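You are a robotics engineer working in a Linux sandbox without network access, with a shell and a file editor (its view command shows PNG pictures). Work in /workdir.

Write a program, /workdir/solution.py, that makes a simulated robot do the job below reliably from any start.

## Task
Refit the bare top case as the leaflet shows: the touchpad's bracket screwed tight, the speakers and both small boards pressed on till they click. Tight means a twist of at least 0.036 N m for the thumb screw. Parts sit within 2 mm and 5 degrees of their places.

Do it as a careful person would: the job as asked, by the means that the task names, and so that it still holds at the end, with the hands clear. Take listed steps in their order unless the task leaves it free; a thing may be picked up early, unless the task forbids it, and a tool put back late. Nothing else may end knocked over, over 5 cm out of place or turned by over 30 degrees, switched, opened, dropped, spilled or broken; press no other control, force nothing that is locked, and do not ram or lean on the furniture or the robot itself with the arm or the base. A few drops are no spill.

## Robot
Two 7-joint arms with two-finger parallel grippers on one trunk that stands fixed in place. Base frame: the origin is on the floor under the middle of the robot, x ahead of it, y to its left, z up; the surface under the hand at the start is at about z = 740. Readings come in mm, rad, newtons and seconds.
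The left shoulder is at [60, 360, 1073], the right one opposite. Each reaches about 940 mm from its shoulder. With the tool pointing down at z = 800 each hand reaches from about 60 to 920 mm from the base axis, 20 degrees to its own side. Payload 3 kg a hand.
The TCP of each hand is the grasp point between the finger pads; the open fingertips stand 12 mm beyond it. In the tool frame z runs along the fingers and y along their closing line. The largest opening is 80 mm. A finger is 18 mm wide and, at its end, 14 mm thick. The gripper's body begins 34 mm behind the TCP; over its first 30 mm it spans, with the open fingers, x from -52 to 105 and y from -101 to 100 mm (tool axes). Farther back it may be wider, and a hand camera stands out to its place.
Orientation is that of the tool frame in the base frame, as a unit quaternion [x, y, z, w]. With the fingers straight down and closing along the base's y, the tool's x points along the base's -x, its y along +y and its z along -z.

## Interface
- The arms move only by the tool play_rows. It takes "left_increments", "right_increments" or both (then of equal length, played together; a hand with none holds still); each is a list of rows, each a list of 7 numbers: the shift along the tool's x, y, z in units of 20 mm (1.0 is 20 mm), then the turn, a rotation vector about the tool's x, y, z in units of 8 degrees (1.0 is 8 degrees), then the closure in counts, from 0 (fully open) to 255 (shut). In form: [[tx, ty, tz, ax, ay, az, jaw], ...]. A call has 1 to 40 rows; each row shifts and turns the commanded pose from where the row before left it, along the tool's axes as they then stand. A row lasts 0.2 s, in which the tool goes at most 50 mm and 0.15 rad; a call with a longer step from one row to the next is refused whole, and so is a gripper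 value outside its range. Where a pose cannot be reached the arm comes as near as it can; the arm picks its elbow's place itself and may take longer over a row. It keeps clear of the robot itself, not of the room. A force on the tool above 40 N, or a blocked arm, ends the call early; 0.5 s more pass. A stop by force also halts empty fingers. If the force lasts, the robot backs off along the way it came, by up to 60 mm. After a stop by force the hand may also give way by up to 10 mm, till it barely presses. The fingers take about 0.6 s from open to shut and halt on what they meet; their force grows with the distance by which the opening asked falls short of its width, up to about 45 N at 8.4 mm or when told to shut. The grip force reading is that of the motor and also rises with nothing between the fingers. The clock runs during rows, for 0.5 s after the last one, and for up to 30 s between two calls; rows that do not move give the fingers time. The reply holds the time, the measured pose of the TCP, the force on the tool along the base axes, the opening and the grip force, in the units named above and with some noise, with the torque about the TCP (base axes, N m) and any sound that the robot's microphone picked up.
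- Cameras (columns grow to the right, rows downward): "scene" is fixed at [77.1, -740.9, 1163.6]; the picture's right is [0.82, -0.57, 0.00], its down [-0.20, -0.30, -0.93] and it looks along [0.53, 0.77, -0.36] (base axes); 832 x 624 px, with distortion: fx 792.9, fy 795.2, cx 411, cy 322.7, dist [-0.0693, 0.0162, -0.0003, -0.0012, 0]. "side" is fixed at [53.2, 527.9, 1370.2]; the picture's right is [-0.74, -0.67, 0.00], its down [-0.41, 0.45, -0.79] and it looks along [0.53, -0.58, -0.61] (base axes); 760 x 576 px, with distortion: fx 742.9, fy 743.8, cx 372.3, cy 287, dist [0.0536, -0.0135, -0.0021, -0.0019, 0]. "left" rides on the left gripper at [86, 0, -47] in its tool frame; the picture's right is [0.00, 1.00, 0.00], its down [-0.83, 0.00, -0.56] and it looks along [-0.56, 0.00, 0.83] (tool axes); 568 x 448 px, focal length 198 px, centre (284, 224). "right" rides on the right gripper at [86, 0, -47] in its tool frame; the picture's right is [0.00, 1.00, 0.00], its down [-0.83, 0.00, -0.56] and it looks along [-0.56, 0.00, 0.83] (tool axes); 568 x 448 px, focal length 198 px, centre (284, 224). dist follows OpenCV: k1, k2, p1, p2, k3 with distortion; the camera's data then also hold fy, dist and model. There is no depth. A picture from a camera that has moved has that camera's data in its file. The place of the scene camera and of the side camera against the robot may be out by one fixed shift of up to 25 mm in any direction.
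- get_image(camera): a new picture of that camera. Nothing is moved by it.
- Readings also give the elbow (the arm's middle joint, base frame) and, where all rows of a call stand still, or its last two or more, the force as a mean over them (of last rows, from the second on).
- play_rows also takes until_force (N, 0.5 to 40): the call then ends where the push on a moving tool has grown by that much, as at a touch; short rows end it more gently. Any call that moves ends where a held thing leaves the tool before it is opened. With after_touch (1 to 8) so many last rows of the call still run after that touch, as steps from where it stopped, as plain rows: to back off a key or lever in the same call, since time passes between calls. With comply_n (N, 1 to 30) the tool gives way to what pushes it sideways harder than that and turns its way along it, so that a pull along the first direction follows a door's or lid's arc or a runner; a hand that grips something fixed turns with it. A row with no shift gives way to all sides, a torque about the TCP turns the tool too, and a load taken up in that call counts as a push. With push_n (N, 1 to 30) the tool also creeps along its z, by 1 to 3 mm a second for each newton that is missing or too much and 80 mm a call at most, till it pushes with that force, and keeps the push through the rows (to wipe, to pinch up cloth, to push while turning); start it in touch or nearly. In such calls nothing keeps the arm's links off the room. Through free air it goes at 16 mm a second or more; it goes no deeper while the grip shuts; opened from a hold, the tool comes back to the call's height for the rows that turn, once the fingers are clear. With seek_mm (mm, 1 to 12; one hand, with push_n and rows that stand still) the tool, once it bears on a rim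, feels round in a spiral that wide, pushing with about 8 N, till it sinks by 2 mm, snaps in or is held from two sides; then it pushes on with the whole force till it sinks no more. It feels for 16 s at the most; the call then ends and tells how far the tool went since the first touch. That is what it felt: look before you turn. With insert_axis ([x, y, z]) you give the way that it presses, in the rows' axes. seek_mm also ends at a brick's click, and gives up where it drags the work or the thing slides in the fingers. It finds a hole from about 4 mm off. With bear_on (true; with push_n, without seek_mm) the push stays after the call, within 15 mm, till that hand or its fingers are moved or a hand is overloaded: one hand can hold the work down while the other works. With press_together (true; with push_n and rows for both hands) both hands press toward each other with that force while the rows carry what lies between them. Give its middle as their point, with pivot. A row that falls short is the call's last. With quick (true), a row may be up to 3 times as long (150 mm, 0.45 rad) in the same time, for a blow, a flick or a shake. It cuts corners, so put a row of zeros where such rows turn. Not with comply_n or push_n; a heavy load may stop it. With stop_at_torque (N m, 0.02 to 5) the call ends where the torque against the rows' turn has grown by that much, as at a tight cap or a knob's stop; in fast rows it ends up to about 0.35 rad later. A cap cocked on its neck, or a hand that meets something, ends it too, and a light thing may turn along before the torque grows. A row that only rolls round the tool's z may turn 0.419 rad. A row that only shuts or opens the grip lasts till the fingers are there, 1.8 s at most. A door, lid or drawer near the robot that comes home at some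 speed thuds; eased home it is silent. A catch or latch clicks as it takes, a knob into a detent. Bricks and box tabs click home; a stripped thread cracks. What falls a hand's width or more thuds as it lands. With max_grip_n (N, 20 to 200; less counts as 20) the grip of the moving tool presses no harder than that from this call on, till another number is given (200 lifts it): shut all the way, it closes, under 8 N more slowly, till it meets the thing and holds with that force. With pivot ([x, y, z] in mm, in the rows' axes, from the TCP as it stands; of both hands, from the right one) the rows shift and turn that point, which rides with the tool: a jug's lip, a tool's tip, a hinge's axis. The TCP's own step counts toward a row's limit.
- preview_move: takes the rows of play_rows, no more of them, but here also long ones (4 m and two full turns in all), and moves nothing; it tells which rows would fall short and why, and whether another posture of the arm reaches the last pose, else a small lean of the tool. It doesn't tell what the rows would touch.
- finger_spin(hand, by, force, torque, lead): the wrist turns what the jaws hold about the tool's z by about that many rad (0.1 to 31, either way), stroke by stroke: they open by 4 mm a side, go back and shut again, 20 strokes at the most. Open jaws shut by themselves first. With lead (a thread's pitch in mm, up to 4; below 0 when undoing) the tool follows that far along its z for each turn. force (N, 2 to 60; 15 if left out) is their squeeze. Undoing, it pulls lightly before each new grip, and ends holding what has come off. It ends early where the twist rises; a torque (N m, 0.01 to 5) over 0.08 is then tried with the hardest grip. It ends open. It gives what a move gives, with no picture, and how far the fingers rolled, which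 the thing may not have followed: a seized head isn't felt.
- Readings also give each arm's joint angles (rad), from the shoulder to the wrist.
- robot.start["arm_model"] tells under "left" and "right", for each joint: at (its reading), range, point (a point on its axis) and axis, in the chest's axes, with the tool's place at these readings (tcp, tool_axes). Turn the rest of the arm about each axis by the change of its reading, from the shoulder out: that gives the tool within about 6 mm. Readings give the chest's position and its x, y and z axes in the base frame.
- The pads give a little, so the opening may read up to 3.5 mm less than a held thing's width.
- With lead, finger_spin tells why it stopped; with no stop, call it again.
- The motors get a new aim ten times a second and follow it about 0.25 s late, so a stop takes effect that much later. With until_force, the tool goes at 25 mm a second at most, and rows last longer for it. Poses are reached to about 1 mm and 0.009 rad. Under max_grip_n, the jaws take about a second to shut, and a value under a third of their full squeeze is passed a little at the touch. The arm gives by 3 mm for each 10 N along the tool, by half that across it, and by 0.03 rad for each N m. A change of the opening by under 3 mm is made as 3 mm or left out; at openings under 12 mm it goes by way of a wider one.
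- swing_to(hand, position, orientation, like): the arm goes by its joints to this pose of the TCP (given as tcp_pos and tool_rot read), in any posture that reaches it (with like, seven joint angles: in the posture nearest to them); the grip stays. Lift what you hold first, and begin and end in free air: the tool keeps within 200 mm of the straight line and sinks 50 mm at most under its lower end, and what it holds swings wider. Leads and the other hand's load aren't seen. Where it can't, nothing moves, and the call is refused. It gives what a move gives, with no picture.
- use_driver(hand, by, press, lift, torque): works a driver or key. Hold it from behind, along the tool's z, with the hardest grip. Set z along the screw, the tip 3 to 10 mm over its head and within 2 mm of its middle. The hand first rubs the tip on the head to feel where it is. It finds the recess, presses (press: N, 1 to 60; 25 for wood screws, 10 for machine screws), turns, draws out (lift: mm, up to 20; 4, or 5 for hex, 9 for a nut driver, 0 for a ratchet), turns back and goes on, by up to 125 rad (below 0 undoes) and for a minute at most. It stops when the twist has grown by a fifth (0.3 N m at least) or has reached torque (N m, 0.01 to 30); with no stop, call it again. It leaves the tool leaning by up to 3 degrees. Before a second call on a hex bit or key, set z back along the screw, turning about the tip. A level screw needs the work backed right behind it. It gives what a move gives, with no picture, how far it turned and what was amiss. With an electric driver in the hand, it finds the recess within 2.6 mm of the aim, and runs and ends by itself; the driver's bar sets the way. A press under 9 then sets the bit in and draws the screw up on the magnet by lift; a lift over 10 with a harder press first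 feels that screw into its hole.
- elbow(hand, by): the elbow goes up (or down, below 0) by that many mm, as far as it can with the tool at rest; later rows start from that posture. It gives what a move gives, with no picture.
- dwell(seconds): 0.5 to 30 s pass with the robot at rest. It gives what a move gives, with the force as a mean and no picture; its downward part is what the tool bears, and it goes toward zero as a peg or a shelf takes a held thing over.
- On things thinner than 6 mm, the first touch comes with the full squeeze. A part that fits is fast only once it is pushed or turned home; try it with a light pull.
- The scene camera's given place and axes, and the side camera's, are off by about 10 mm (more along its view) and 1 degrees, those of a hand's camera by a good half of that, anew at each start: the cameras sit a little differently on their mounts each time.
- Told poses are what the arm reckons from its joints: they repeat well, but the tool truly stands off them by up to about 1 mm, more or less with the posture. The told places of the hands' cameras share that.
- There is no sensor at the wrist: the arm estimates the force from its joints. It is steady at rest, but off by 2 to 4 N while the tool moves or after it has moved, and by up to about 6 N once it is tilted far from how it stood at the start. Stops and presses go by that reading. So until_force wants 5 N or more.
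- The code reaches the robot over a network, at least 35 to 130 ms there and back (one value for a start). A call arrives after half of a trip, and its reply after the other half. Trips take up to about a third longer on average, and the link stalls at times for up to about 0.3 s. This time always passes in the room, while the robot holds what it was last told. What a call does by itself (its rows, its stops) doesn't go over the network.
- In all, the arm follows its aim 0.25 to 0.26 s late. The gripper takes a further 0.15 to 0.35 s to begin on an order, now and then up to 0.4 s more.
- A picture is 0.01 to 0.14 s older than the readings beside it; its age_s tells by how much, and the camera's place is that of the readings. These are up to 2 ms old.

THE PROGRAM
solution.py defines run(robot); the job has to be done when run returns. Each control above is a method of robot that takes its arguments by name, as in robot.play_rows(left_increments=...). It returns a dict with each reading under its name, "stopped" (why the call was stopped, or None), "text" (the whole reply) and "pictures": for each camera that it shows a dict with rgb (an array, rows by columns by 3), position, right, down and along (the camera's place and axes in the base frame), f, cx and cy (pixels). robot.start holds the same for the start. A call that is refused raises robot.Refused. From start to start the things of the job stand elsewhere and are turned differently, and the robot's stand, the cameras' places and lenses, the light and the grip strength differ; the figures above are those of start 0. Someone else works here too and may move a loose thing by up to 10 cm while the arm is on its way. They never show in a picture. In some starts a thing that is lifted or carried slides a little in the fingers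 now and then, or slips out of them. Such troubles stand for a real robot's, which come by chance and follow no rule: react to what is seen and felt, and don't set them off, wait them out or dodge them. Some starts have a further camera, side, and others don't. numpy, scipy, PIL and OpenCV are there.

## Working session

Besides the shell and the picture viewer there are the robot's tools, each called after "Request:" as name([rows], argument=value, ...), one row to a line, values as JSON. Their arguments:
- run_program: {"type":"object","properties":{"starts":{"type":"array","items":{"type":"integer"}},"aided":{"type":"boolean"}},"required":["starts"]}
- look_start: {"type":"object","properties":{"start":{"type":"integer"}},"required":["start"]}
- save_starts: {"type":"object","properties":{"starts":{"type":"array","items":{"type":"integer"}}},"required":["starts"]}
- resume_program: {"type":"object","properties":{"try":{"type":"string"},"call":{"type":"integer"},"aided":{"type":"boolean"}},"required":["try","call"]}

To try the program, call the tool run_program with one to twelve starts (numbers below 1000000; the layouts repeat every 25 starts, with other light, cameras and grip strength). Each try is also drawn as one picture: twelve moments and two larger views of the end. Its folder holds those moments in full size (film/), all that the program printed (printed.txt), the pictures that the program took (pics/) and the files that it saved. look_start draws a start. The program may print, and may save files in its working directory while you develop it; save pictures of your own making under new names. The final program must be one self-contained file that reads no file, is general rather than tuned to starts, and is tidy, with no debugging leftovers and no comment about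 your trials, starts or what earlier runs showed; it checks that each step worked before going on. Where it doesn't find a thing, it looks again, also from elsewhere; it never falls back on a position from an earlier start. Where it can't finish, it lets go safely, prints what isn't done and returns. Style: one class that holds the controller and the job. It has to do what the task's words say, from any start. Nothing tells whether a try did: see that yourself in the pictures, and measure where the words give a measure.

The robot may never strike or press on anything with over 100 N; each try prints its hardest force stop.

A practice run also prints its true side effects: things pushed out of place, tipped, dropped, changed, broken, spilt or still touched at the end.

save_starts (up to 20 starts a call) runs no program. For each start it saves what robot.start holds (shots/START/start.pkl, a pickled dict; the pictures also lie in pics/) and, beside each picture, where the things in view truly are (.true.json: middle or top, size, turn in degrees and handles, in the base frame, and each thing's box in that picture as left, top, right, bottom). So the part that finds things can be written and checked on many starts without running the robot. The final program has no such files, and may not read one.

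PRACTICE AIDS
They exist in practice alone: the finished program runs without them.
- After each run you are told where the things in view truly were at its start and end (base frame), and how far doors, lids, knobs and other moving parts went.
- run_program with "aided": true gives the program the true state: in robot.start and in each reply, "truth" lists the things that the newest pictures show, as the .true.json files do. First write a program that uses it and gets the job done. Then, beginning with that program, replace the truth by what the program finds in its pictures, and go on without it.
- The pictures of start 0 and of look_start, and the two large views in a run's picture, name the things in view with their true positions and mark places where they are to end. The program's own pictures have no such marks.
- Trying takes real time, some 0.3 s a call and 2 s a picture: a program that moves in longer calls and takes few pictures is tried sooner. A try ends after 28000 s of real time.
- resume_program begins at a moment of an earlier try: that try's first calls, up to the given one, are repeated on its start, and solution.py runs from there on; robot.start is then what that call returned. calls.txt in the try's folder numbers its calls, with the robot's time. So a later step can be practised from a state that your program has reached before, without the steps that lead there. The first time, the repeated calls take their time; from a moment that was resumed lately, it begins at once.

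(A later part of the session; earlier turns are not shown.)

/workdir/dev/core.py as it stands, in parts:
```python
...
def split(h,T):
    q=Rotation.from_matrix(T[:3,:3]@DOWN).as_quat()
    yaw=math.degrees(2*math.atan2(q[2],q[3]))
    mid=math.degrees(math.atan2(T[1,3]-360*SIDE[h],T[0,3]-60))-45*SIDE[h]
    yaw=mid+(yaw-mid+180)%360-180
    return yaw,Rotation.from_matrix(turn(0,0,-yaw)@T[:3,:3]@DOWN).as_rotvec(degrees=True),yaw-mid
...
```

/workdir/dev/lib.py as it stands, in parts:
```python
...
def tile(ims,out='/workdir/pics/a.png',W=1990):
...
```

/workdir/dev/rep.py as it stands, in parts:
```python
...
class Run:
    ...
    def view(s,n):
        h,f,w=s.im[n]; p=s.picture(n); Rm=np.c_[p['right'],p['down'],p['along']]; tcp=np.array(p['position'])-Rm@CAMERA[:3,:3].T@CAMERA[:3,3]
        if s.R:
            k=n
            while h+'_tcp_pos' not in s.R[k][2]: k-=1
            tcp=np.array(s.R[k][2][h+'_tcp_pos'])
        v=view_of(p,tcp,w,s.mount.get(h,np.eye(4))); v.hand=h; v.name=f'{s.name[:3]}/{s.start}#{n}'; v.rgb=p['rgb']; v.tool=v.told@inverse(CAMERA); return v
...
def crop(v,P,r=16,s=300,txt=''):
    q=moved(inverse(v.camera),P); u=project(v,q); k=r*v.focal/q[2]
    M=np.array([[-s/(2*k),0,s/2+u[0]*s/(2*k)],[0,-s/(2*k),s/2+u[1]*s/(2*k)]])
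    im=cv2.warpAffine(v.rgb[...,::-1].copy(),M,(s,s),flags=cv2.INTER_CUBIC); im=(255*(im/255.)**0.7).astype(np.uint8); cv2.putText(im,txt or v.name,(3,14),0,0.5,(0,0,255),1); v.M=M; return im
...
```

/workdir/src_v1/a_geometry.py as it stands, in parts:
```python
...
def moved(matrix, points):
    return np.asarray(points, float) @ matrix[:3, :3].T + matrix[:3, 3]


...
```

Request:
run_program(starts=[100,101,104,108,110,112,115,116,118,119,122,124])

```text
start 100: the program ran to its end; ended at 1066 s after 514 calls; force stops 0; side effects: none; picture: runs/016_start100/film.png
truly, at the start (base frame, mm): touchpad middle [607.0, 178.0, 762.0], turned 90.0 degrees; steel bracket middle [530.0, 220.0, 760.0], turned -93.0 degrees; keyboard support bar middle [470.0, -305.0, 760.0], turned -88.0 degrees; thumb screw middle [517.0, -58.0, 754.0], turned 4.0 degrees; thumb screw middle [434.0, -350.0, 754.0], turned -64.0 degrees; thumb screw middle [535.0, -16.0, 754.0], turned -160.0 degrees; thumb screw middle [555.0, -67.0, 758.0], turned 69.0 degrees; speaker middle [440.0, 170.0, 761.0], turned -82.0 degrees; speaker middle [440.0, 270.0, 761.0], turned -96.0 degrees; power button board middle [565.0, -245.0, 761.0], turned -90.0 degrees; port board middle [565.0, -335.0, 760.0], turned -90.0 degrees; blue job board middle [540.0, -30.0, 766.0], turned -90.0 degrees; bare top case middle [575.0, -30.0, 754.0], turned -90.0 degrees; test drive middle [665.0, 460.0, 794.0], turned -90.0 degrees; top case leaflet middle [882.0, -28.0, 873.0], turned -89.0 degrees; data lead middle [577.0, -600.0, 743.0]
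truly, at the end (base frame, mm): touchpad middle [524.0, -30.0, 756.0], turned -90.0 degrees; steel bracket middle [524.0, -29.0, 759.0], turned -90.0 degrees; keyboard support bar middle [621.0, -29.0, 757.0], turned -90.0 degrees; thumb screw middle [542.0, 25.0, 758.0], turned -103.0 degrees; thumb screw middle [506.0, -84.0, 758.0], turned -110.0 degrees; thumb screw middle [506.0, 25.0, 758.0], turned 170.0 degrees; thumb screw middle [542.0, -84.0, 758.0], turned -39.0 degrees; speaker middle [505.0, -135.0, 757.0], turned -90.0 degrees; speaker middle [505.0, 75.0, 757.0], turned -90.0 degrees; power button board middle [543.0, 76.0, 758.0], turned -90.0 degrees; port board middle [543.0, -134.0, 758.0], turned -90.0 degrees; test drive middle [665.0, 460.0, 794.0], turned -90.0 degrees; data lead middle [577.0, -600.0, 743.0]; graphics card middle [683.0, 515.0, 775.0], turned 0.0 degrees; memory module middle [685.0, 567.0, 760.0], turned -90.0 degrees; data plug middle [711.0, -571.0, 745.0], turned -90.0 degrees
The top case is refitted.
t 1065.9 clicks 4 cpu 57

start 101: the program ran to its end; ended at 849 s after 448 calls; force stops 0; side effects: none; picture: runs/016_start101/film.png
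truly, at the start (base frame, mm): touchpad middle [719.0, -48.0, 761.0], turned 51.0 degrees; steel bracket middle [630.0, 220.0, 760.0], turned -93.0 degrees; keyboard support bar middle [570.0, -305.0, 760.0], turned -88.0 degrees; thumb screw middle [610.0, 3.0, 753.0], turned 179.0 degrees; thumb screw middle [611.0, -62.0, 754.0], turned 34.0 degrees; thumb screw middle [656.0, -189.0, 754.0], turned -43.0 degrees; thumb screw middle [756.0, -396.0, 754.0], turned 71.0 degrees; speaker middle [540.0, 170.0, 761.0], turned -82.0 degrees; speaker middle [540.0, 270.0, 761.0], turned -96.0 degrees; power button board middle [665.0, -245.0, 761.0], turned -90.0 degrees; port board middle [665.0, -335.0, 760.0], turned -90.0 degrees; data lead middle [677.0, -600.0, 743.0]; blue job board middle [640.0, -30.0, 766.0], turned -90.0 degrees; bare top case middle [675.0, -30.0, 754.0], turned -90.0 degrees; data plug middle [811.0, -571.0, 745.0], turned -90.0 degrees
truly, at the end (base frame, mm): touchpad middle [525.0, -89.0, 755.0], turned -90.0 degrees; steel bracket middle [630.0, 220.0, 760.0], turned -93.0 degrees; keyboard support bar middle [570.0, -305.0, 760.0], turned -88.0 degrees; thumb screw middle [615.0, 7.0, 753.0], turned -180.0 degrees; thumb screw middle [500.0, 0.0, 754.0], turned 36.0 degrees; thumb screw middle [656.0, -189.0, 754.0], turned -43.0 degrees; thumb screw middle [756.0, -396.0, 754.0], turned 71.0 degrees; speaker middle [540.0, 170.0, 761.0], turned -82.0 degrees; speaker middle [540.0, 270.0, 761.0], turned -96.0 degrees; power button board middle [665.0, -245.0, 761.0], turned -90.0 degrees; port board middle [665.0, -335.0, 760.0], turned -90.0 degrees; data lead middle [677.0, -600.0, 743.0]; test drive middle [765.0, 460.0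, 794.0], turned -90.0 degrees; graphics card middle [783.0, 515.0, 775.0], turned 0.0 degrees
touchpad: it is not where it was seen
touchpad: it does not go down onto its seat
touchpad: it does not go down onto its seat
touchpad: it does not go down onto its seat
touchpad: it does not go down onto its seat
touchpad: it does not go down onto its seat
touchpad: it does not go down onto its seat
touchpad: it does not go down onto its seat
touchpad: it does not go down onto its seat
touchpad: it does not go down onto its seat
touchpad: it does not go down onto its seat
touchpad: it does not go down onto its seat
Not done: touchpad, bracket, thumb screw 1, thumb screw 2, thumb screw 3, thumb screw 4, left speaker, right speaker, power button board, port board, support bar
t 848.5 clicks 0 cpu 76

start 104: the program ran to its end; ended at 870 s after 400 calls; force stops 0; side effects: none; picture: runs/016_start104/film.png
truly, at the start (base frame, mm): touchpad middle [811.0, 261.0, 760.0], turned -72.0 degrees; steel bracket middle [730.0, 220.0, 760.0], turned -93.0 degrees; keyboard support bar middle [670.0, -305.0, 760.0], turned -88.0 degrees; thumb screw middle [815.0, -284.0, 754.0], turned 150.0 degrees; thumb screw middle [585.0, -76.0, 754.0], turned -3.0 degrees; thumb screw middle [874.0, -428.0, 745.0], turned -173.0 degrees; thumb screw middle [815.0, -332.0, 754.0], turned -115.0 degrees; speaker middle [640.0, 170.0, 761.0], turned -82.0 degrees; speaker middle [640.0, 270.0, 761.0], turned -96.0 degrees; power button board middle [765.0, -245.0, 761.0], turned -90.0 degrees; port board middle [765.0, -335.0, 760.0], turned -90.0 degrees; blue job board middle [740.0, -30.0, 766.0], turned -90.0 degrees; bare top case middle [775.0, -30.0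, 754.0], turned -90.0 degrees
truly, at the end (base frame, mm): touchpad middle [725.0, -31.0, 756.0], turned -90.0 degrees; steel bracket middle [725.0, -30.0, 759.0], turned -90.0 degrees; keyboard support bar middle [670.0, -305.0, 760.0], turned -88.0 degrees; thumb screw middle [707.0, 24.0, 758.0], turned 87.0 degrees; thumb screw middle [743.0, 24.0, 758.0], turned 55.0 degrees; thumb screw middle [933.0, -423.0, 745.0], turned 8.0 degrees; thumb screw middle [743.0, -85.0, 758.0], turned -165.0 degrees; speaker middle [640.0, 170.0, 761.0], turned -82.0 degrees; speaker middle [640.0, 270.0, 761.0], turned -96.0 degrees; power button board middle [765.0, -245.0, 761.0], turned -90.0 degrees; port board middle [765.0, -335.0, 760.0], turned -90.0 degrees
thumb screw 4: it is not where it was seen
thumb screw 4: the fingers cannot get at the screw
thumb screw 4: the fingers cannot get at the screw
thumb screw 4: the fingers cannot get at the screw
thumb screw 4: the fingers cannot get at the screw
thumb screw 4: the fingers cannot get at the screw
thumb screw 4: the fingers cannot get at the screw
thumb screw 4: the fingers cannot get at the screw
thumb screw 4: the fingers cannot get at the screw
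thumb screw 4: the fingers cannot get at the screw
thumb screw 4: the fingers cannot get at the screw
thumb screw 4: the fingers cannot get at the screw
Not done: thumb screw 4, left speaker, right speaker, power button board, port board, support bar
t 870.1 clicks 0 cpu 98

start 108: the program ran to its end; ended at 2541 s after 1220 calls; force stops 0; side effects: none; picture: runs/016_start108/film.png
truly, at the start (base frame, mm): touchpad middle [715.0, 205.0, 760.0], turned 64.0 degrees; steel bracket middle [580.0, 270.0, 760.0], turned -93.0 degrees; keyboard support bar middle [520.0, -255.0, 760.0], turned -88.0 degrees; thumb screw middle [620.0, 133.0, 759.0], turned 73.0 degrees; thumb screw middle [510.0, 47.0, 754.0], turned -15.0 degrees; thumb screw middle [432.0, -284.0, 754.0], turned 41.0 degrees; thumb screw middle [565.0, -381.0, 745.0], turned 0.0 degrees; speaker middle [490.0, 220.0, 761.0], turned -82.0 degrees; speaker middle [490.0, 320.0, 761.0], turned -96.0 degrees; power button board middle [615.0, -195.0, 760.0], turned -90.0 degrees; port board middle [615.0, -285.0, 760.0], turned -90.0 degrees; test drive middle [715.0, 510.0, 794.0], turned -90.0 degrees; bare top case middle [625.0, 20.0, 754.0], turned -90.0 degrees; blue job board middle [590.0, 20.0, 766.0], turned -90.0 degrees; graphics card middle [733.0, 565.0, 775.0], turned 0.0 degrees; data lead middle [627.0, -550.0, 743.0]
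truly, at the end (base frame, mm): touchpad middle [574.0, 21.0, 756.0], turned -90.0 degrees; steel bracket middle [574.0, 20.0, 759.0], turned -90.0 degrees; keyboard support bar middle [670.0, 21.0, 757.0], turned -90.0 degrees; thumb screw middle [592.0, -34.0, 758.0], turned -75.0 degrees; thumb screw middle [592.0, 75.0, 758.0], turned -50.0 degrees; thumb screw middle [556.0, 75.0, 758.0], turned -49.0 degrees; thumb screw middle [556.0, -34.0, 758.0], turned -54.0 degrees; speaker middle [555.0, -84.0, 757.0], turned -90.0 degrees; speaker middle [555.0, 126.0, 757.0], turned -90.0 degrees; power button board middle [593.0, 126.0, 758.0], turned -90.0 degrees; port board middle [593.0, -84.0, 758.0], turned -90.0 degrees; data lead middle [627.0, -550.0, 743.0]; test drive middle [715.0, 510.0, 794.0], turned -90.0 degrees; power lead middle [627.0, -675.0, 743.0]; graphics card middle [733.0, 565.0, 775.0], turned 0.0 degrees; memory module middle [735.0, 617.0, 760.0], turned -90.0 degrees
thumb screw 1: it is not where it was seen
thumb screw 3: it is not where it was seen
thumb screw 3: it is not where it was seen
thumb screw 3: it is not where it was seen
thumb screw 3: it is not where it was seen
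thumb screw 3: it is not where it was seen
thumb screw 4: it has slid in the fingers
The top case is refitted.
t 2540.9 clicks 4 cpu 389

start 110: the program ran to its end; ended at 730 s after 337 calls; force stops 0; side effects: none; picture: runs/016_start110/film.png
truly, at the start (base frame, mm): touchpad middle [695.0, -5.0, 762.0], turned 62.0 degrees; steel bracket middle [630.0, 320.0, 760.0], turned -93.0 degrees; keyboard support bar middle [570.0, -205.0, 760.0], turned -88.0 degrees; thumb screw middle [821.0, -166.0, 745.0], turned 70.0 degrees; thumb screw middle [458.0, -159.0, 745.0], turned 86.0 degrees; thumb screw middle [838.0, -240.0, 745.0], turned -89.0 degrees; thumb screw middle [523.0, -207.0, 754.0], turned 35.0 degrees; speaker middle [540.0, 270.0, 761.0], turned -82.0 degrees; speaker middle [540.0, 370.0, 761.0], turned -96.0 degrees; power button board middle [665.0, -145.0, 760.0], turned -90.0 degrees; port board middle [665.0, -235.0, 760.0], turned -90.0 degrees; data lead middle [677.0, -500.0, 743.0]; blue job board middle [640.0, 70.0, 766.0], turned -90.0 degrees; bare top case middle [675.0, 70.0, 754.0], turned -90.0 degrees; data plug middle [811.0, -471.0, 745.0], turned -90.0 degrees; data plug middle [811.0, -529.0, 745.0], turned -90.0 degrees
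truly, at the end (base frame, mm): touchpad middle [624.0, 70.0, 756.0], turned -90.0 degrees; steel bracket middle [624.0, 70.0, 759.0], turned -90.0 degrees; keyboard support bar middle [570.0, -205.0, 760.0], turned -88.0 degrees; thumb screw middle [821.0, -166.0, 745.0], turned 70.0 degrees; thumb screw middle [465.0, -149.0, 745.0], turned 0.0 degrees; thumb screw middle [838.0, -240.0, 745.0], turned -89.0 degrees; thumb screw middle [523.0, -207.0, 754.0], turned 35.0 degrees; speaker middle [540.0, 270.0, 761.0], turned -82.0 degrees; speaker middle [540.0, 370.0, 761.0], turned -96.0 degrees; power button board middle [665.0, -144.0, 761.0], turned -90.0 degrees; port board middle [665.0, -235.0, 760.0], turned -90.0 degrees; data lead middle [677.0, -500.0, 743.0]; power lead middle [677.0, -625.0, 743.0]; test drive middle [765.0, 560.0, 794.0], turned -90.0 degrees
thumb screw 1: it is not where it was seen
thumb screw 1: the fingers have met something
Not done: thumb screw 1, thumb screw 2, thumb screw 3, thumb screw 4, left speaker, right speaker, power button board, port board, support bar
t 730.1 clicks 0 cpu 195

start 112: the program ran to its end; ended at 931 s after 456 calls; force stops 0; side effects: none; picture: runs/016_start112/film.png
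truly, at the start (base frame, mm): touchpad middle [788.0, 155.0, 756.0], turned 107.0 degrees; steel bracket middle [630.0, 220.0, 760.0], turned -93.0 degrees; keyboard support bar middle [570.0, -305.0, 760.0], turned -88.0 degrees; thumb screw middle [593.0, -143.0, 758.0], turned -4.0 degrees; thumb screw middle [786.0, -211.0, 754.0], turned 151.0 degrees; thumb screw middle [682.0, -23.0, 759.0], turned -168.0 degrees; thumb screw middle [626.0, -395.0, 754.0], turned 177.0 degrees; speaker middle [540.0, 170.0, 761.0], turned -82.0 degrees; speaker middle [540.0, 270.0, 761.0], turned -96.0 degrees; power button board middle [665.0, -245.0, 760.0], turned -90.0 degrees; port board middle [665.0, -335.0, 760.0], turned -90.0 degrees; blue job board middle [640.0, -30.0, 766.0], turned -90.0 degrees; bare top case middle [675.0, -30.0, 754.0], turned -90.0 degrees; test drive middle [765.0, 460.0, 794.0], turned -90.0 degrees
truly, at the end (base frame, mm): touchpad middle [624.0, -31.0, 756.0], turned -90.0 degrees; steel bracket middle [625.0, -31.0, 759.0], turned -90.0 degrees; keyboard support bar middle [721.0, -30.0, 757.0], turned -90.0 degrees; thumb screw middle [606.0, 24.0, 758.0], turned 46.0 degrees; thumb screw middle [642.0, -85.0, 758.0], turned 76.0 degrees; thumb screw middle [642.0, 24.0, 758.0], turned -129.0 degrees; thumb screw middle [606.0, -85.0, 758.0], turned 99.0 degrees; speaker middle [605.0, -135.0, 757.0], turned -90.0 degrees; speaker middle [605.0, 75.0, 757.0], turned -90.0 degrees; power button board middle [643.0, 75.0, 758.0], turned -90.0 degrees; port board middle [643.0, -135.0, 758.0], turned -90.0 degrees; data lead middle [677.0, -600.0, 743.0]; test drive middle [765.0, 460.0, 794.0], turned -90.0 degrees; graphics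 card middle [783.0, 515.0, 775.0], turned 0.0 degrees
The top case is refitted.
t 931.3 clicks 4 cpu 51

start 115: the program ran to its end; ended at 1078 s after 563 calls; force stops 0; side effects: none; picture: runs/016_start115/film.png
truly, at the start (base frame, mm): touchpad middle [767.0, 241.0, 763.0], turned -86.0 degrees; steel bracket middle [680.0, 370.0, 760.0], turned -93.0 degrees; keyboard support bar middle [620.0, -155.0, 760.0], turned -88.0 degrees; thumb screw middle [624.0, -261.0, 754.0], turned 140.0 degrees; thumb screw middle [623.0, 119.0, 753.0], turned -84.0 degrees; thumb screw middle [650.0, -221.0, 754.0], turned 12.0 degrees; thumb screw middle [553.0, -52.0, 754.0], turned 5.0 degrees; speaker middle [590.0, 320.0, 761.0], turned -82.0 degrees; speaker middle [590.0, 420.0, 761.0], turned -96.0 degrees; power button board middle [715.0, -94.0, 761.0], turned -90.0 degrees; port board middle [715.0, -185.0, 760.0], turned -90.0 degrees; blue job board middle [690.0, 120.0, 766.0], turned -90.0 degrees; bare top case middle [725.0, 120.0, 754.0], turned -90.0 degrees
truly, at the end (base frame, mm): touchpad middle [667.0, 121.0, 756.0], turned -90.0 degrees; steel bracket middle [667.0, 121.0, 759.0], turned -90.0 degrees; keyboard support bar middle [615.0, -156.0, 760.0], turned -87.0 degrees; thumb screw middle [649.0, 175.0, 760.0], turned 90.0 degrees; thumb screw middle [685.0, 175.0, 758.0], turned 18.0 degrees; thumb screw middle [657.0, 165.0, 761.0], turned -170.0 degrees; thumb screw middle [631.0, 124.0, 757.0], turned 85.0 degrees; speaker middle [582.0, 319.0, 761.0], turned -82.0 degrees; speaker middle [581.0, 419.0, 761.0], turned -96.0 degrees; power button board middle [709.0, -94.0, 761.0], turned -89.0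 degrees; port board middle [710.0, -185.0, 760.0], turned -89.0 degrees; data lead middle [727.0, -450.0, 743.0]; power lead middle [726.0, -574.0, 743.0]
bracket: it has slipped out of the fingers
thumb screw 2: it has slipped out of the fingers
thumb screw 2: it is not where it was seen
thumb screw 2: row 1 steps farther than a row can; nothing moved
thumb screw 2: it is not where it was seen
thumb screw 2: the fingers have missed it
thumb screw 2: it has slipped out of the fingers
thumb screw 2: the screw has left its hole
thumb screw 2: the fingers have met something
thumb screw 2: it is not where it was seen
Not done: thumb screw 2, thumb screw 3, thumb screw 4, left speaker, right speaker, power button board, port board, support bar
t 1078.1 clicks 0 cpu 130

start 116: the program ran to its end; ended at 1377 s after 677 calls; force stops 0; side effects: none; picture: runs/016_start116/film.png
truly, at the start (base frame, mm): touchpad middle [834.0, 375.0, 757.0], turned -143.0 degrees; steel bracket middle [730.0, 320.0, 760.0], turned -93.0 degrees; keyboard support bar middle [670.0, -205.0, 760.0], turned -88.0 degrees; thumb screw middle [920.0, -223.0, 746.0], turned 45.0 degrees; thumb screw middle [600.0, -61.0, 754.0], turned -118.0 degrees; thumb screw middle [861.0, -104.0, 754.0], turned 111.0 degrees; thumb screw middle [643.0, 7.0, 754.0], turned -117.0 degrees; speaker middle [640.0, 270.0, 761.0], turned -82.0 degrees; speaker middle [640.0, 370.0, 761.0], turned -96.0 degrees; power button board middle [765.0, -145.0, 760.0], turned -90.0 degrees; port board middle [765.0, -235.0, 760.0], turned -90.0 degrees; blue job board middle [740.0, 70.0, 766.0], turned -90.0 degrees; bare top case middle [775.0, 70.0, 754.0], turned -90.0 degrees
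truly, at the end (base frame, mm): touchpad middle [724.0, 71.0, 756.0], turned -90.0 degrees; steel bracket middle [725.0, 71.0, 759.0], turned -90.0 degrees; keyboard support bar middle [821.0, 71.0, 757.0], turned -90.0 degrees; thumb screw middle [743.0, 17.0, 758.0], turned 12.0 degrees; thumb screw middle [707.0, 126.0, 758.0], turned 70.0 degrees; thumb screw middle [707.0, 17.0, 758.0], turned 17.0 degrees; thumb screw middle [743.0, 126.0, 758.0], turned -71.0 degrees; speaker middle [706.0, -34.0, 757.0], turned -90.0 degrees; speaker middle [706.0, 176.0, 757.0], turned -90.0 degrees; power button board middle [744.0, 176.0, 758.0], turned -90.0 degrees; port board middle [744.0, -34.0, 758.0], turned -90.0 degrees; data lead middle [777.0, -500.0, 743.0]
thumb screw 3: it is not where it was seen
thumb screw 4: the fingers have met something
thumb screw 4: it has been moved
thumb screw 4: the fingers have met something
The top case is refitted.
t 1377.4 clicks 4 cpu 105

start 118: the program ran to its end; ended at 851 s after 437 calls; force stops 0; side effects: none; picture: runs/016_start118/film.png
truly, at the start (base frame, mm): touchpad middle [688.0, 306.0, 755.0], turned -1.0 degrees; steel bracket middle [580.0, 270.0, 760.0], turned -93.0 degrees; keyboard support bar middle [520.0, -255.0, 760.0], turned -88.0 degrees; thumb screw middle [493.0, -8.0, 754.0], turned -151.0 degrees; thumb screw middle [580.0, -368.0, 754.0], turned 99.0 degrees; thumb screw middle [767.0, -243.0, 744.0], turned 92.0 degrees; thumb screw middle [549.0, -95.0, 757.0], turned 59.0 degrees; speaker middle [490.0, 220.0, 761.0], turned -82.0 degrees; speaker middle [490.0, 320.0, 761.0], turned -96.0 degrees; power button board middle [615.0, -195.0, 761.0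], turned -90.0 degrees; port board middle [615.0, -285.0, 760.0], turned -90.0 degrees; bare top case middle [625.0, 20.0, 754.0], turned -90.0 degrees; top case leaflet middle [930.0, 105.0, 873.0], turned -100.0 degrees; blue job board middle [590.0, 20.0, 766.0], turned -90.0 degrees; test drive middle [715.0, 510.0, 794.0], turned -90.0 degrees; data lead middle [627.0, -550.0, 743.0]
truly, at the end (base frame, mm): touchpad middle [574.0, 20.0, 756.0], turned -90.0 degrees; steel bracket middle [574.0, 21.0, 759.0], turned -90.0 degrees; keyboard support bar middle [520.0, -254.0, 760.0], turned -88.0 degrees; thumb screw middle [592.0, 75.0, 758.0], turned -85.0 degrees; thumb screw middle [580.0, -367.0, 754.0], turned 99.0 degrees; thumb screw middle [767.0, -243.0, 744.0], turned 92.0 degrees; thumb screw middle [556.0, 75.0, 758.0], turned 103.0 degrees; speaker middle [489.0, 221.0, 761.0], turned -82.0 degrees; speaker middle [489.0, 321.0, 761.0], turned -96.0 degrees; power button board middle [614.0, -194.0, 761.0], turned -90.0 degrees; port board middle [615.0, -284.0, 760.0], turned -90.0 degrees; data lead middle [627.0, -550.0, 743.0]; test drive middle [715.0, 510.0, 794.0], turned -90.0 degrees; power lead middle [627.0, -675.0, 743.0]; graphics card middle [733.0, 565.0, 775.0], turned 0.0 degrees; data plug middle [761.0, -521.0, 745.0], turned -90.0 degrees
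thumb screw 3: the fingers have met something
thumb screw 3: the fingers have met something
thumb screw 3: the fingers have met something
thumb screw 3: the fingers have met something
thumb screw 3: the fingers have met something
thumb screw 3: the fingers have met something
thumb screw 3: the fingers have met something
thumb screw 3: the fingers have met something
thumb screw 3: the fingers have met something
thumb screw 3: the fingers have met something
thumb screw 3: the fingers have met something
thumb screw 3: the fingers have met something
Not done: thumb screw 3, thumb screw 4, left speaker, right speaker, power button board, port board, support bar
t 851.1 clicks 0 cpu 91

start 119: the program ran to its end; ended at 1095 s after 504 calls; force stops 0; side effects: none; picture: runs/016_start119/film.png
truly, at the start (base frame, mm): touchpad middle [836.0, 413.0, 757.0], turned -167.0 degrees; steel bracket middle [730.0, 370.0, 760.0], turned -93.0 degrees; keyboard support bar middle [670.0, -155.0, 760.0], turned -88.0 degrees; thumb screw middle [634.0, 54.0, 754.0], turned 120.0 degrees; thumb screw middle [660.0, 68.0, 754.0], turned -176.0 degrees; thumb screw middle [813.0, -257.0, 754.0], turned -84.0 degrees; thumb screw middle [880.0, -125.0, 754.0], turned 122.0 degrees; speaker middle [640.0, 320.0, 761.0], turned -82.0 degrees; speaker middle [640.0, 420.0, 761.0], turned -96.0 degrees; power button board middle [765.0, -95.0, 760.0], turned -90.0 degrees; port board middle [765.0, -185.0, 760.0], turned -90.0 degrees; blue job board middle [740.0, 120.0, 766.0], turned -90.0 degrees; bare top case middle [775.0, 120.0, 754.0], turned -90.0 degrees; data lead middle [777.0, -450.0, 743.0]
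truly, at the end (base frame, mm): touchpad middle [725.0, 121.0, 756.0], turned -90.0 degrees; steel bracket middle [725.0, 120.0, 759.0], turned -90.0 degrees; keyboard support bar middle [670.0, -155.0, 760.0], turned -88.0 degrees; thumb screw middle [707.0, 175.0, 758.0], turned 162.0 degrees; thumb screw middle [743.0, 175.0, 758.0], turned 175.0 degrees; thumb screw middle [707.0, 66.0, 758.0], turned -173.0 degrees; thumb screw middle [743.0, 66.0, 758.0], turned -129.0 degrees; speaker middle [706.0, 16.0, 757.0], turned -90.0 degrees; speaker middle [706.0, 226.0, 757.0], turned -90.0 degrees; power button board middle [765.0, -94.0, 761.0], turned -90.0 degrees; port board middle [765.0, -185.0, 760.0], turned -90.0 degrees; data lead middle [777.0, -450.0, 743.0]
power button board: it has been moved
power button board: the fingers have missed it
power button board: it has been moved
power button board: the fingers have missed it
power button board: it has been moved
power button board: the fingers have missed it
power button board: it has been moved
power button board: the fingers have missed it
power button board: it has been moved
power button board: the fingers have missed it
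power button board: it has been moved
power button board: the fingers have missed it
Not done: power button board, port board, support bar
t 1095.3 clicks 2 cpu 54

start 122: the program ran to its end; ended at 289 s after 121 calls; force stops 0; side effects: none; picture: runs/016_start122/film.png
truly, at the start (base frame, mm): touchpad middle [826.0, 38.0, 762.0], turned -140.0 degrees; steel bracket middle [680.0, 270.0, 760.0], turned -93.0 degrees; keyboard support bar middle [620.0, -255.0, 760.0], turned -88.0 degrees; thumb screw middle [581.0, -128.0, 754.0], turned 66.0 degrees; thumb screw middle [579.0, -15.0, 754.0], turned 19.0 degrees; thumb screw middle [548.0, -323.0, 754.0], turned -73.0 degrees; thumb screw middle [692.0, -147.0, 754.0], turned 44.0 degrees; speaker middle [590.0, 220.0, 761.0], turned -82.0 degrees; speaker middle [590.0, 320.0, 761.0], turned -96.0 degrees; power button board middle [715.0, -195.0, 761.0], turned -90.0 degrees; port board middle [715.0, -285.0, 760.0], turned -90.0 degrees; blue job board middle [690.0, 20.0, 766.0], turned -90.0 degrees; bare top case middle [725.0, 20.0, 754.0], turned -90.0 degrees; data lead middle [727.0, -550.0, 743.0]
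truly, at the end (base frame, mm): touchpad middle [826.0, 38.0, 762.0], turned -140.0 degrees; steel bracket middle [680.0, 270.0, 760.0], turned -93.0 degrees; keyboard support bar middle [620.0, -255.0, 760.0], turned -88.0 degrees; thumb screw middle [581.0, -128.0, 754.0], turned 66.0 degrees; thumb screw middle [579.0, -15.0, 754.0], turned 19.0 degrees; thumb screw middle [548.0, -323.0, 754.0], turned -73.0 degrees; thumb screw middle [692.0, -147.0, 754.0], turned 44.0 degrees; speaker middle [590.0, 220.0, 761.0], turned -82.0 degrees; speaker middle [590.0, 320.0, 761.0], turned -96.0 degrees; power button board middle [715.0, -195.0, 761.0], turned -90.0 degrees; port board middle [715.0, -285.0, 760.0], turned -90.0 degrees; data lead middle [727.0, -550.0, 743.0]
touchpad: no grip reaches the part
touchpad: no grip reaches the part
touchpad: no grip reaches the part
touchpad: no grip reaches the part
touchpad: no grip reaches the part
touchpad: no grip reaches the part
touchpad: no grip reaches the part
touchpad: no grip reaches the part
touchpad: no grip reaches the part
touchpad: no grip reaches the part
touchpad: no grip reaches the part
touchpad: no grip reaches the part
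Not done: touchpad, bracket, thumb screw 1, thumb screw 2, thumb screw 3, thumb screw 4, left speaker, right speaker, power button board, port board, support bar
t 289.4 clicks 0 cpu 80

start 124: the program ran to its end; ended at 1753 s after 871 calls; force stops 0; side effects: none; picture: runs/016_start124/film.png
truly, at the start (base frame, mm): touchpad middle [650.0, -91.0, 762.0], turned 123.0 degrees; steel bracket middle [530.0, 170.0, 760.0], turned -93.0 degrees; keyboard support bar middle [470.0, -355.0, 760.0], turned -88.0 degrees; thumb screw middle [537.0, -111.0, 754.0], turned 114.0 degrees; thumb screw middle [537.0, -243.0, 754.0], turned -125.0 degrees; thumb screw middle [485.0, -130.0, 758.0], turned 111.0 degrees; thumb screw middle [404.0, -362.0, 754.0], turned 111.0 degrees; speaker middle [440.0, 120.0, 761.0], turned -82.0 degrees; speaker middle [440.0, 220.0, 761.0], turned -96.0 degrees; power button board middle [565.0, -295.0, 760.0], turned -90.0 degrees; port board middle [565.0, -385.0, 760.0], turned -90.0 degrees; bare top case middle [575.0, -80.0, 754.0], turned -90.0 degrees; blue job board middle [540.0, -80.0, 766.0], turned -90.0 degrees; data lead middle [577.0, -650.0, 743.0]
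truly, at the end (base frame, mm): touchpad middle [525.0, -80.0, 756.0], turned -90.0 degrees; steel bracket middle [526.0, -79.0, 759.0], turned -90.0 degrees; keyboard support bar middle [622.0, -79.0, 757.0], turned -90.0 degrees; thumb screw middle [543.0, -25.0, 758.0], turned -11.0 degrees; thumb screw middle [507.0, -25.0, 758.0], turned -72.0 degrees; thumb screw middle [507.0, -134.0, 758.0], turned 130.0 degrees; thumb screw middle [543.0, -134.0, 758.0], turned 40.0 degrees; speaker middle [506.0, -185.0, 757.0], turned -90.0 degrees; speaker middle [506.0, 25.0, 757.0], turned -90.0 degrees; power button board middle [544.0, 25.0, 758.0], turned -90.0 degrees; port board middle [544.0, -185.0, 758.0], turned -90.0 degrees; test drive middle [665.0, 410.0, 794.0], turned -90.0 degrees; graphics card middle [683.0, 465.0, 775.0], turned 0.0 degrees; data lead middle [577.0, -650.0, 743.0]; memory module middle [685.0, 517.0, 760.0], turned -90.0 degrees; memory module middle [685.0, 560.0, 760.0], turned -90.0 degrees
thumb screw 1: it has been moved
thumb screw 4: no screw is in sight
thumb screw 4: it is not where it was seen
thumb screw 4: it has slid in the fingers
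The top case is refitted.
t 1752.6 clicks 4 cpu 191
```

```bash
cd /workdir; cat > dev/sh.sh <<'E'
#!/bin/bash
# sh.sh run from to [pattern to drop]
awk -v a=$2 -v b=$3 '$1>=a && $1<=b' /workdir/runs/$1/log.txt | grep -v -E "${4:-^$}" | sed -e 's/\[\. \. \.\]//; s/\[\.\]//g; s/until_force/uf/; s/stopped in row/stop/; s/  */ /3g' | cut -c1-${5:-165}
E
chmod +x dev/sh.sh; dev/sh.sh 016_start101 0 330 '#[0-9]+|fit (LEAF|CASE)|settle|come_down|lift' | head -90
```

```text
   0.0 persist finding the case f
   0.0  find_case 
   0.0  survey 
  16.6   calibrate [5] <677.8 -32.0 752.0 y0.7 t0.0> -> [<2.3 -1.6 -7.6 y0.7 t0.3> <-2.0 2.5 0.4 y-0.7 t0.0> 0.85] 
  34.6   calibrate [5] <675.8 -29.5 752.4 y0.0 t0.0> -> [<-2.0 5.2 3.5 y-0.1 t0.6> <-1.4 0.2 -1.1 y0.1 t0.0> 0.80] 
  34.6   find_leaflet [10]
  34.6   find_part bracket [10] [ 424.44 894.44 -459.3 400.7 ] 751.29 [] -> [<-43.1 250.2 4.9 y-3.1 t0.1> 0.86] (7s)
  34.6   find_part touchpad [10] [ 424.44 894.44 -459.3 400.7 ] 751.29 [bracket<-43.1 250.2 4.9 y-3.1 t0.1>] -> [<44.0 -17.7 0.4 y141.2 t0.0> 0.64] (5s)
  34.6   find_part speaker [10] [ 424.44 894.44 -459.3 400.7 ] 751.29 [bracket<-43.1 250.2 4.9 y-3.1 t0.1> touchpad<44.0 -17.7 0.4 y141.2 t0.0>] -> [<-133.3 200.3 4.
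  34.6   find_part speaker [10] [ 424.44 894.44 -459.3 400.7 ] 751.29 [bracket<-43.1 250.2 4.9 y-3.1 t0.1> touchpad<44.0 -17.7 0.4 y141.2 t0.0> speaker<-133.3 200.3 
  34.6   find_part port [10] [ 424.44 894.44 -459.3 400.7 ] 751.29 [4] -> [<-10.3 -305.2 3.3 y-0.0 t0.1> 0.81] (4s)
  34.6   find_part bar [10] [ 424.44 894.44 -459.3 400.7 ] 751.29 [5] -> [<-105.5 -275.4 1.8 y1.9 t0.1> 0.65] (5s)
  34.6   find_part power [10] [ 424.44 894.44 -459.3 400.7 ] 751.29 [6] -> [<-10.2 -215.2 3.8 y-0.2 t0.1> 0.78] (4s)
  34.6   screw_spots [10] [ 424.44 894.44 -459.3 400.7 ] 10 -> [10] (10s)
  34.6  examine screw<79.0 -364.2 1.9 y-0.2 t0.1>
  74.8   recognise screw<79.0 -364.2 1.9 y-0.2 t0.1>
  74.8    fit_screw [ 754.44 -393.3 753.29] -> [<80.5 -366.3 3.1 y-0.2 t0.1> 0.79] 
  74.8   recognise -> <80.5 -366.3 3.1 y-0.2 t0.1> 
  74.8  examine screw<-65.6 -32.3 1.9 y-0.2 t0.1>
  85.0   recognise screw<-65.6 -32.3 1.9 y-0.2 t0.1>
  85.0    fit_screw [608.94 -61.8 753.29] -> [<-64.0 -32.2 3.0 y-0.2 t0.1> 0.82] 
  85.0   recognise -> <-64.0 -32.2 3.0 y-0.2 t0.1> 
  85.0  examine screw<-19.4 -159.9 1.9 y-0.2 t0.1>
  94.5   recognise screw<-19.4 -159.9 1.9 y-0.2 t0.1>
  94.5    fit_screw [ 655.44 -189.3 753.29] -> [<-19.2 -159.2 3.4 y-0.2 t0.1> 0.88] 
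  94.5   recognise -> <-19.2 -159.2 3.4 y-0.2 t0.1> 
  94.5  examine screw<-65.4 35.2 2.0 y-0.2 t0.1>
 104.1   recognise screw<-65.4 35.2 2.0 y-0.2 t0.1>
 104.1    fit_screw [608.94 5.7 753.29] -> [<-64.0 34.4 1.1 y94.4 t90.0> 0.57] 
 104.1    screw_spots [4] 2 screw<-65.4 35.2 2.0 y-0.2 t0.1> -> [[609.44 6.2 753.29] [669.44 -76.3 757.79]] 
 104.1    fit_screw [609.44 6.2 753.29] -> [<-64.1 34.4 1.0 y93.6 t90.0> 0.57] 
 104.1    fit_screw [669.44 -76.3 757.79] -> [<-5.2 -47.5 6.0 y-87.8 t90.0> 0.53] 
 104.1  examine !! RuntimeError('it is not where it was seen')
 104.1  examine screw<-4.1 -31.0 6.5 y-0.2 t0.1>
 115.5   recognise screw<-4.1 -31.0 6.5 y-0.2 t0.1>
 115.5    fit_screw [670.44 -60.3 757.79] -> [<2.2 -36.4 6.8 y-108.9 t46.1> 0.30] 
 115.5    screw_spots [4] 2 screw<-4.1 -31.0 6.5 y-0.2 t0.1> -> [[609.44 4.7 753.29] [ 577.94 -152.8 753.29]] 
 115.5    fit_screw [609.44 4.7 753.29] -> [<-64.6 34.1 0.4 y92.0 t90.0> 0.61] 
 115.5    fit_screw [ 577.94 -152.8 753.29] -> [<-97.9 -126.5 0.3 y-0.5 t90.0> 0.59] 
 115.5   recognise -> <-64.6 34.1 0.4 y92.0 t90.0> 
 126.7   recognise screw<-64.6 34.1 0.4 y92.0 t90.0>
 126.7    fit_screw [609.77 4.63 751.69] -> [<-64.1 34.5 0.5 y86.6 t90.0> 0.55] 
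 126.7    screw_spots [4] 2 screw<-64.6 34.1 0.4 y92.0 t90.0> -> [[608.77 5.13 753.29] [670.27 -74.37 757.79]] 
 126.7    fit_screw [608.77 5.13 753.29] -> [<-64.1 34.5 0.5 y86.6 t90.0> 0.56] 
 126.7    fit_screw [670.27 -74.37 757.79] -> [<-4.9 -47.4 5.6 y-86.4 t90.0> 0.52] 
 126.7  examine !! RuntimeError('it is not where it was seen')
 126.7  examine screw<-32.6 -35.4 2.0 y-0.2 t0.1>
 137.3   recognise screw<-32.6 -35.4 2.0 y-0.2 t0.1>
 137.3    fit_screw [641.94 -64.8 753.29] -> [<-33.4 -36.5 1.1 y0.2 t46.0> 0.36] 
 137.3    screw_spots [4] 2 screw<-32.6 -35.4 2.0 y-0.2 t0.1> -> [[607.94 4.7 753.29] [609.44 1.7 753.29]] 
 137.3    fit_screw [607.94 4.7 753.29] -> [<-64.6 34.1 0.6 y92.3 t90.0> 0.63] 
 137.3    fit_screw [609.44 1.7 753.29] -> [<-64.6 34.2 0.7 y85.6 t90.0> 0.62] 
 137.3   recognise -> <-64.6 34.1 0.6 y92.3 t90.0> 
 149.1   recognise screw<-64.6 34.1 0.6 y92.3 t90.0>
 149.1    fit_screw [609.71 4.64 751.92] -> [<-64.2 34.5 0.9 y86.9 t90.0> 0.56] 
 149.1    screw_spots [4] 2 screw<-64.6 34.1 0.6 y92.3 t90.0> -> [[610.21 6.64 753.29] [670.21 -80.36 757.79]] 
 149.1    fit_screw [610.21 6.64 753.29] -> [<-64.2 34.5 0.8 y86.9 t90.0> 0.55] 
 149.1    fit_screw [670.21 -80.36 757.79] -> [<-5.0 -46.9 5.9 y-86.4 t90.0> 0.55] 
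 149.1  examine !! RuntimeError('it is not where it was seen')
 149.1  examine screw<-32.4 35.1 2.0 y-0.2 t0.1>
 159.4   recognise screw<-32.4 35.1 2.0 y-0.2 t0.1>
 159.4    fit_screw [641.94 5.7 753.29] -> [<-33.1 36.7 0.9 y-0.2 t46.0> 0.36] 
 159.4    screw_spots [4] 2 screw<-32.4 35.1 2.0 y-0.2 t0.1> -> [[609.44 6.2 753.29] [669.44 -76.3 757.79]] 
 159.4    fit_screw [609.44 6.2 753.29] -> [<-64.1 34.5 0.3 y86.6 t90.0> 0.52] 
 159.4    fit_screw [669.44 -76.3 757.79] -> [<-4.3 -50.8 6.3 y179.6 t90.0> 0.57] 
 159.4  examine !! RuntimeError('it is not where it was seen')
 159.4  examine screw<36.5 19.9 6.5 y-0.2 t0.1>
 171.2   recognise screw<36.5 19.9 6.5 y-0.2 t0.1>
 171.2    fit_screw [710.94 -9.3 757.79] -> [<31.6 20.0 5.0 y-1.5 t90.0> 0.30] 
 171.2    screw_spots [4] 2 screw<36.5 19.9 6.5 y-0.2 t0.1> -> [[615.44 4.7 753.29] [772.94 93.2 753.29]] 
 171.2    fit_screw [615.44 4.7 753.29] -> [<-64.4 34.8 0.0 y84.5 t90.0> 0.66] 
 171.2    fit_screw [772.94 93.2 753.29] -> [<97.1 124.7 1.2 y-60.3 t46.0> 0.49] 
 171.2   recognise -> <-64.4 34.8 0.0 y84.5 t90.0> 
 182.2   recognise screw<-64.4 34.8 0.0 y84.5 t90.0>
 182.2    fit_screw [609.95 5.34 751.37] -> [<-64.6 34.6 0.8 y86.3 t90.0> 0.58] 
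 182.2    screw_spots [4] 2 screw<-64.4 34.8 0.0 y84.5 t90.0> -> [[607.45 5.84 753.29] [608.95 5.84 753.29]] 
 182.2    fit_screw [607.45 5.84 753.29] -> [<-64.6 34.6 0.8 y86.2 t90.0> 0.58] 
 182.2    fit_screw [608.95 5.84 753.29] -> [<-64.6 34.6 0.8 y86.7 t90.0> 0.58] 
 182.2   recognise -> <-64.6 34.6 0.8 y86.2 t90.0> 
 182.2 persist -> True 
 182.2 persist touchpad f
 182.2  install touchpad <-50.1 0.0 -3.8 y0.0 t0.0>
 182.2   make_room touchpad<44.0 -17.7 0.4 y141.2 t0.0> <-50.1 0.0 -3.8 y0.0 t0.0>
 182.2    examine screw<-64.0 -32.2 3.0 y-0.2 t0.1>
 193.3     recognise screw<-64.0 -32.2 3.0 y-0.2 t0.1>
 193.3      fit_screw [610.49 -61.63 754.34] -> [<-63.9 -32.2 2.8 y-0.2 t0.1> 0.81] 
 193.3     recognise -> <-63.9 -32.2 2.8 y-0.2 t0.1> 
 193.3    set_aside screw<-63.9 -32.2 2.8 y-0.2 t0.1>
 193.3     plan screw<-63.9 -32.2 2.8 y-0.2 t0.1> [984] [72] -> plan(right c2.1 w9.6 <-175.0 30.0 3.7 y90.0 t0.0>) 
 193.3     pick screw<-63.9 -32.2 2.8 y-0.2 t0.1> plan(right c2.1 w9.6 <-175.0 30.0 3.7 y90.0 t0.0>)
```

```bash
cd /workdir/dev; grep -E "image" ../runs/016_start101/log.txt | awk '$1>95 && $1<175 {print $1,$2}' | tr '\n' ' '; cat > t20.py <<'E'
from rep import *
def around_time(R,t0,t1):
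    return [int(m[2]) for l in R.lines if (m:=re.match(r' *([\d.]+) +#(\d+) image',l)) and t0<=float(m[1])<=t1]
if __name__=='__main__':
    R=Run(sys.argv[1]); ims=[]
    for a in sys.argv[2:]:
        t0,t1,x,y,z,r=map(float,a.split(','))
        for n in around_time(R,t0,t1):
            v=R.view(n); ims.append(crop(v,moved(R.case[v.hand],(x,y,z)),r,330))
    tile(ims,W=1980)
E
python t20.py 016_start101 95,127,-64,34,1,16 95,116,-4.5,-47,6,16 105,116,-98,-126,0,16
```

```text
96.7 #44 101.0 #46 104.1 #48 108.1 #50 112.4 #52 115.5 #54 119.3 #56 123.6 #58 126.7 #60 129.9 #62 134.2 #64 137.3 #66 141.7 #68 146.0 #70 149.1 #72 152.1 #74 156.3 #76 159.4 #78 163.4 #80 168.1 #82 171.2 #84 174.8 #86 
```

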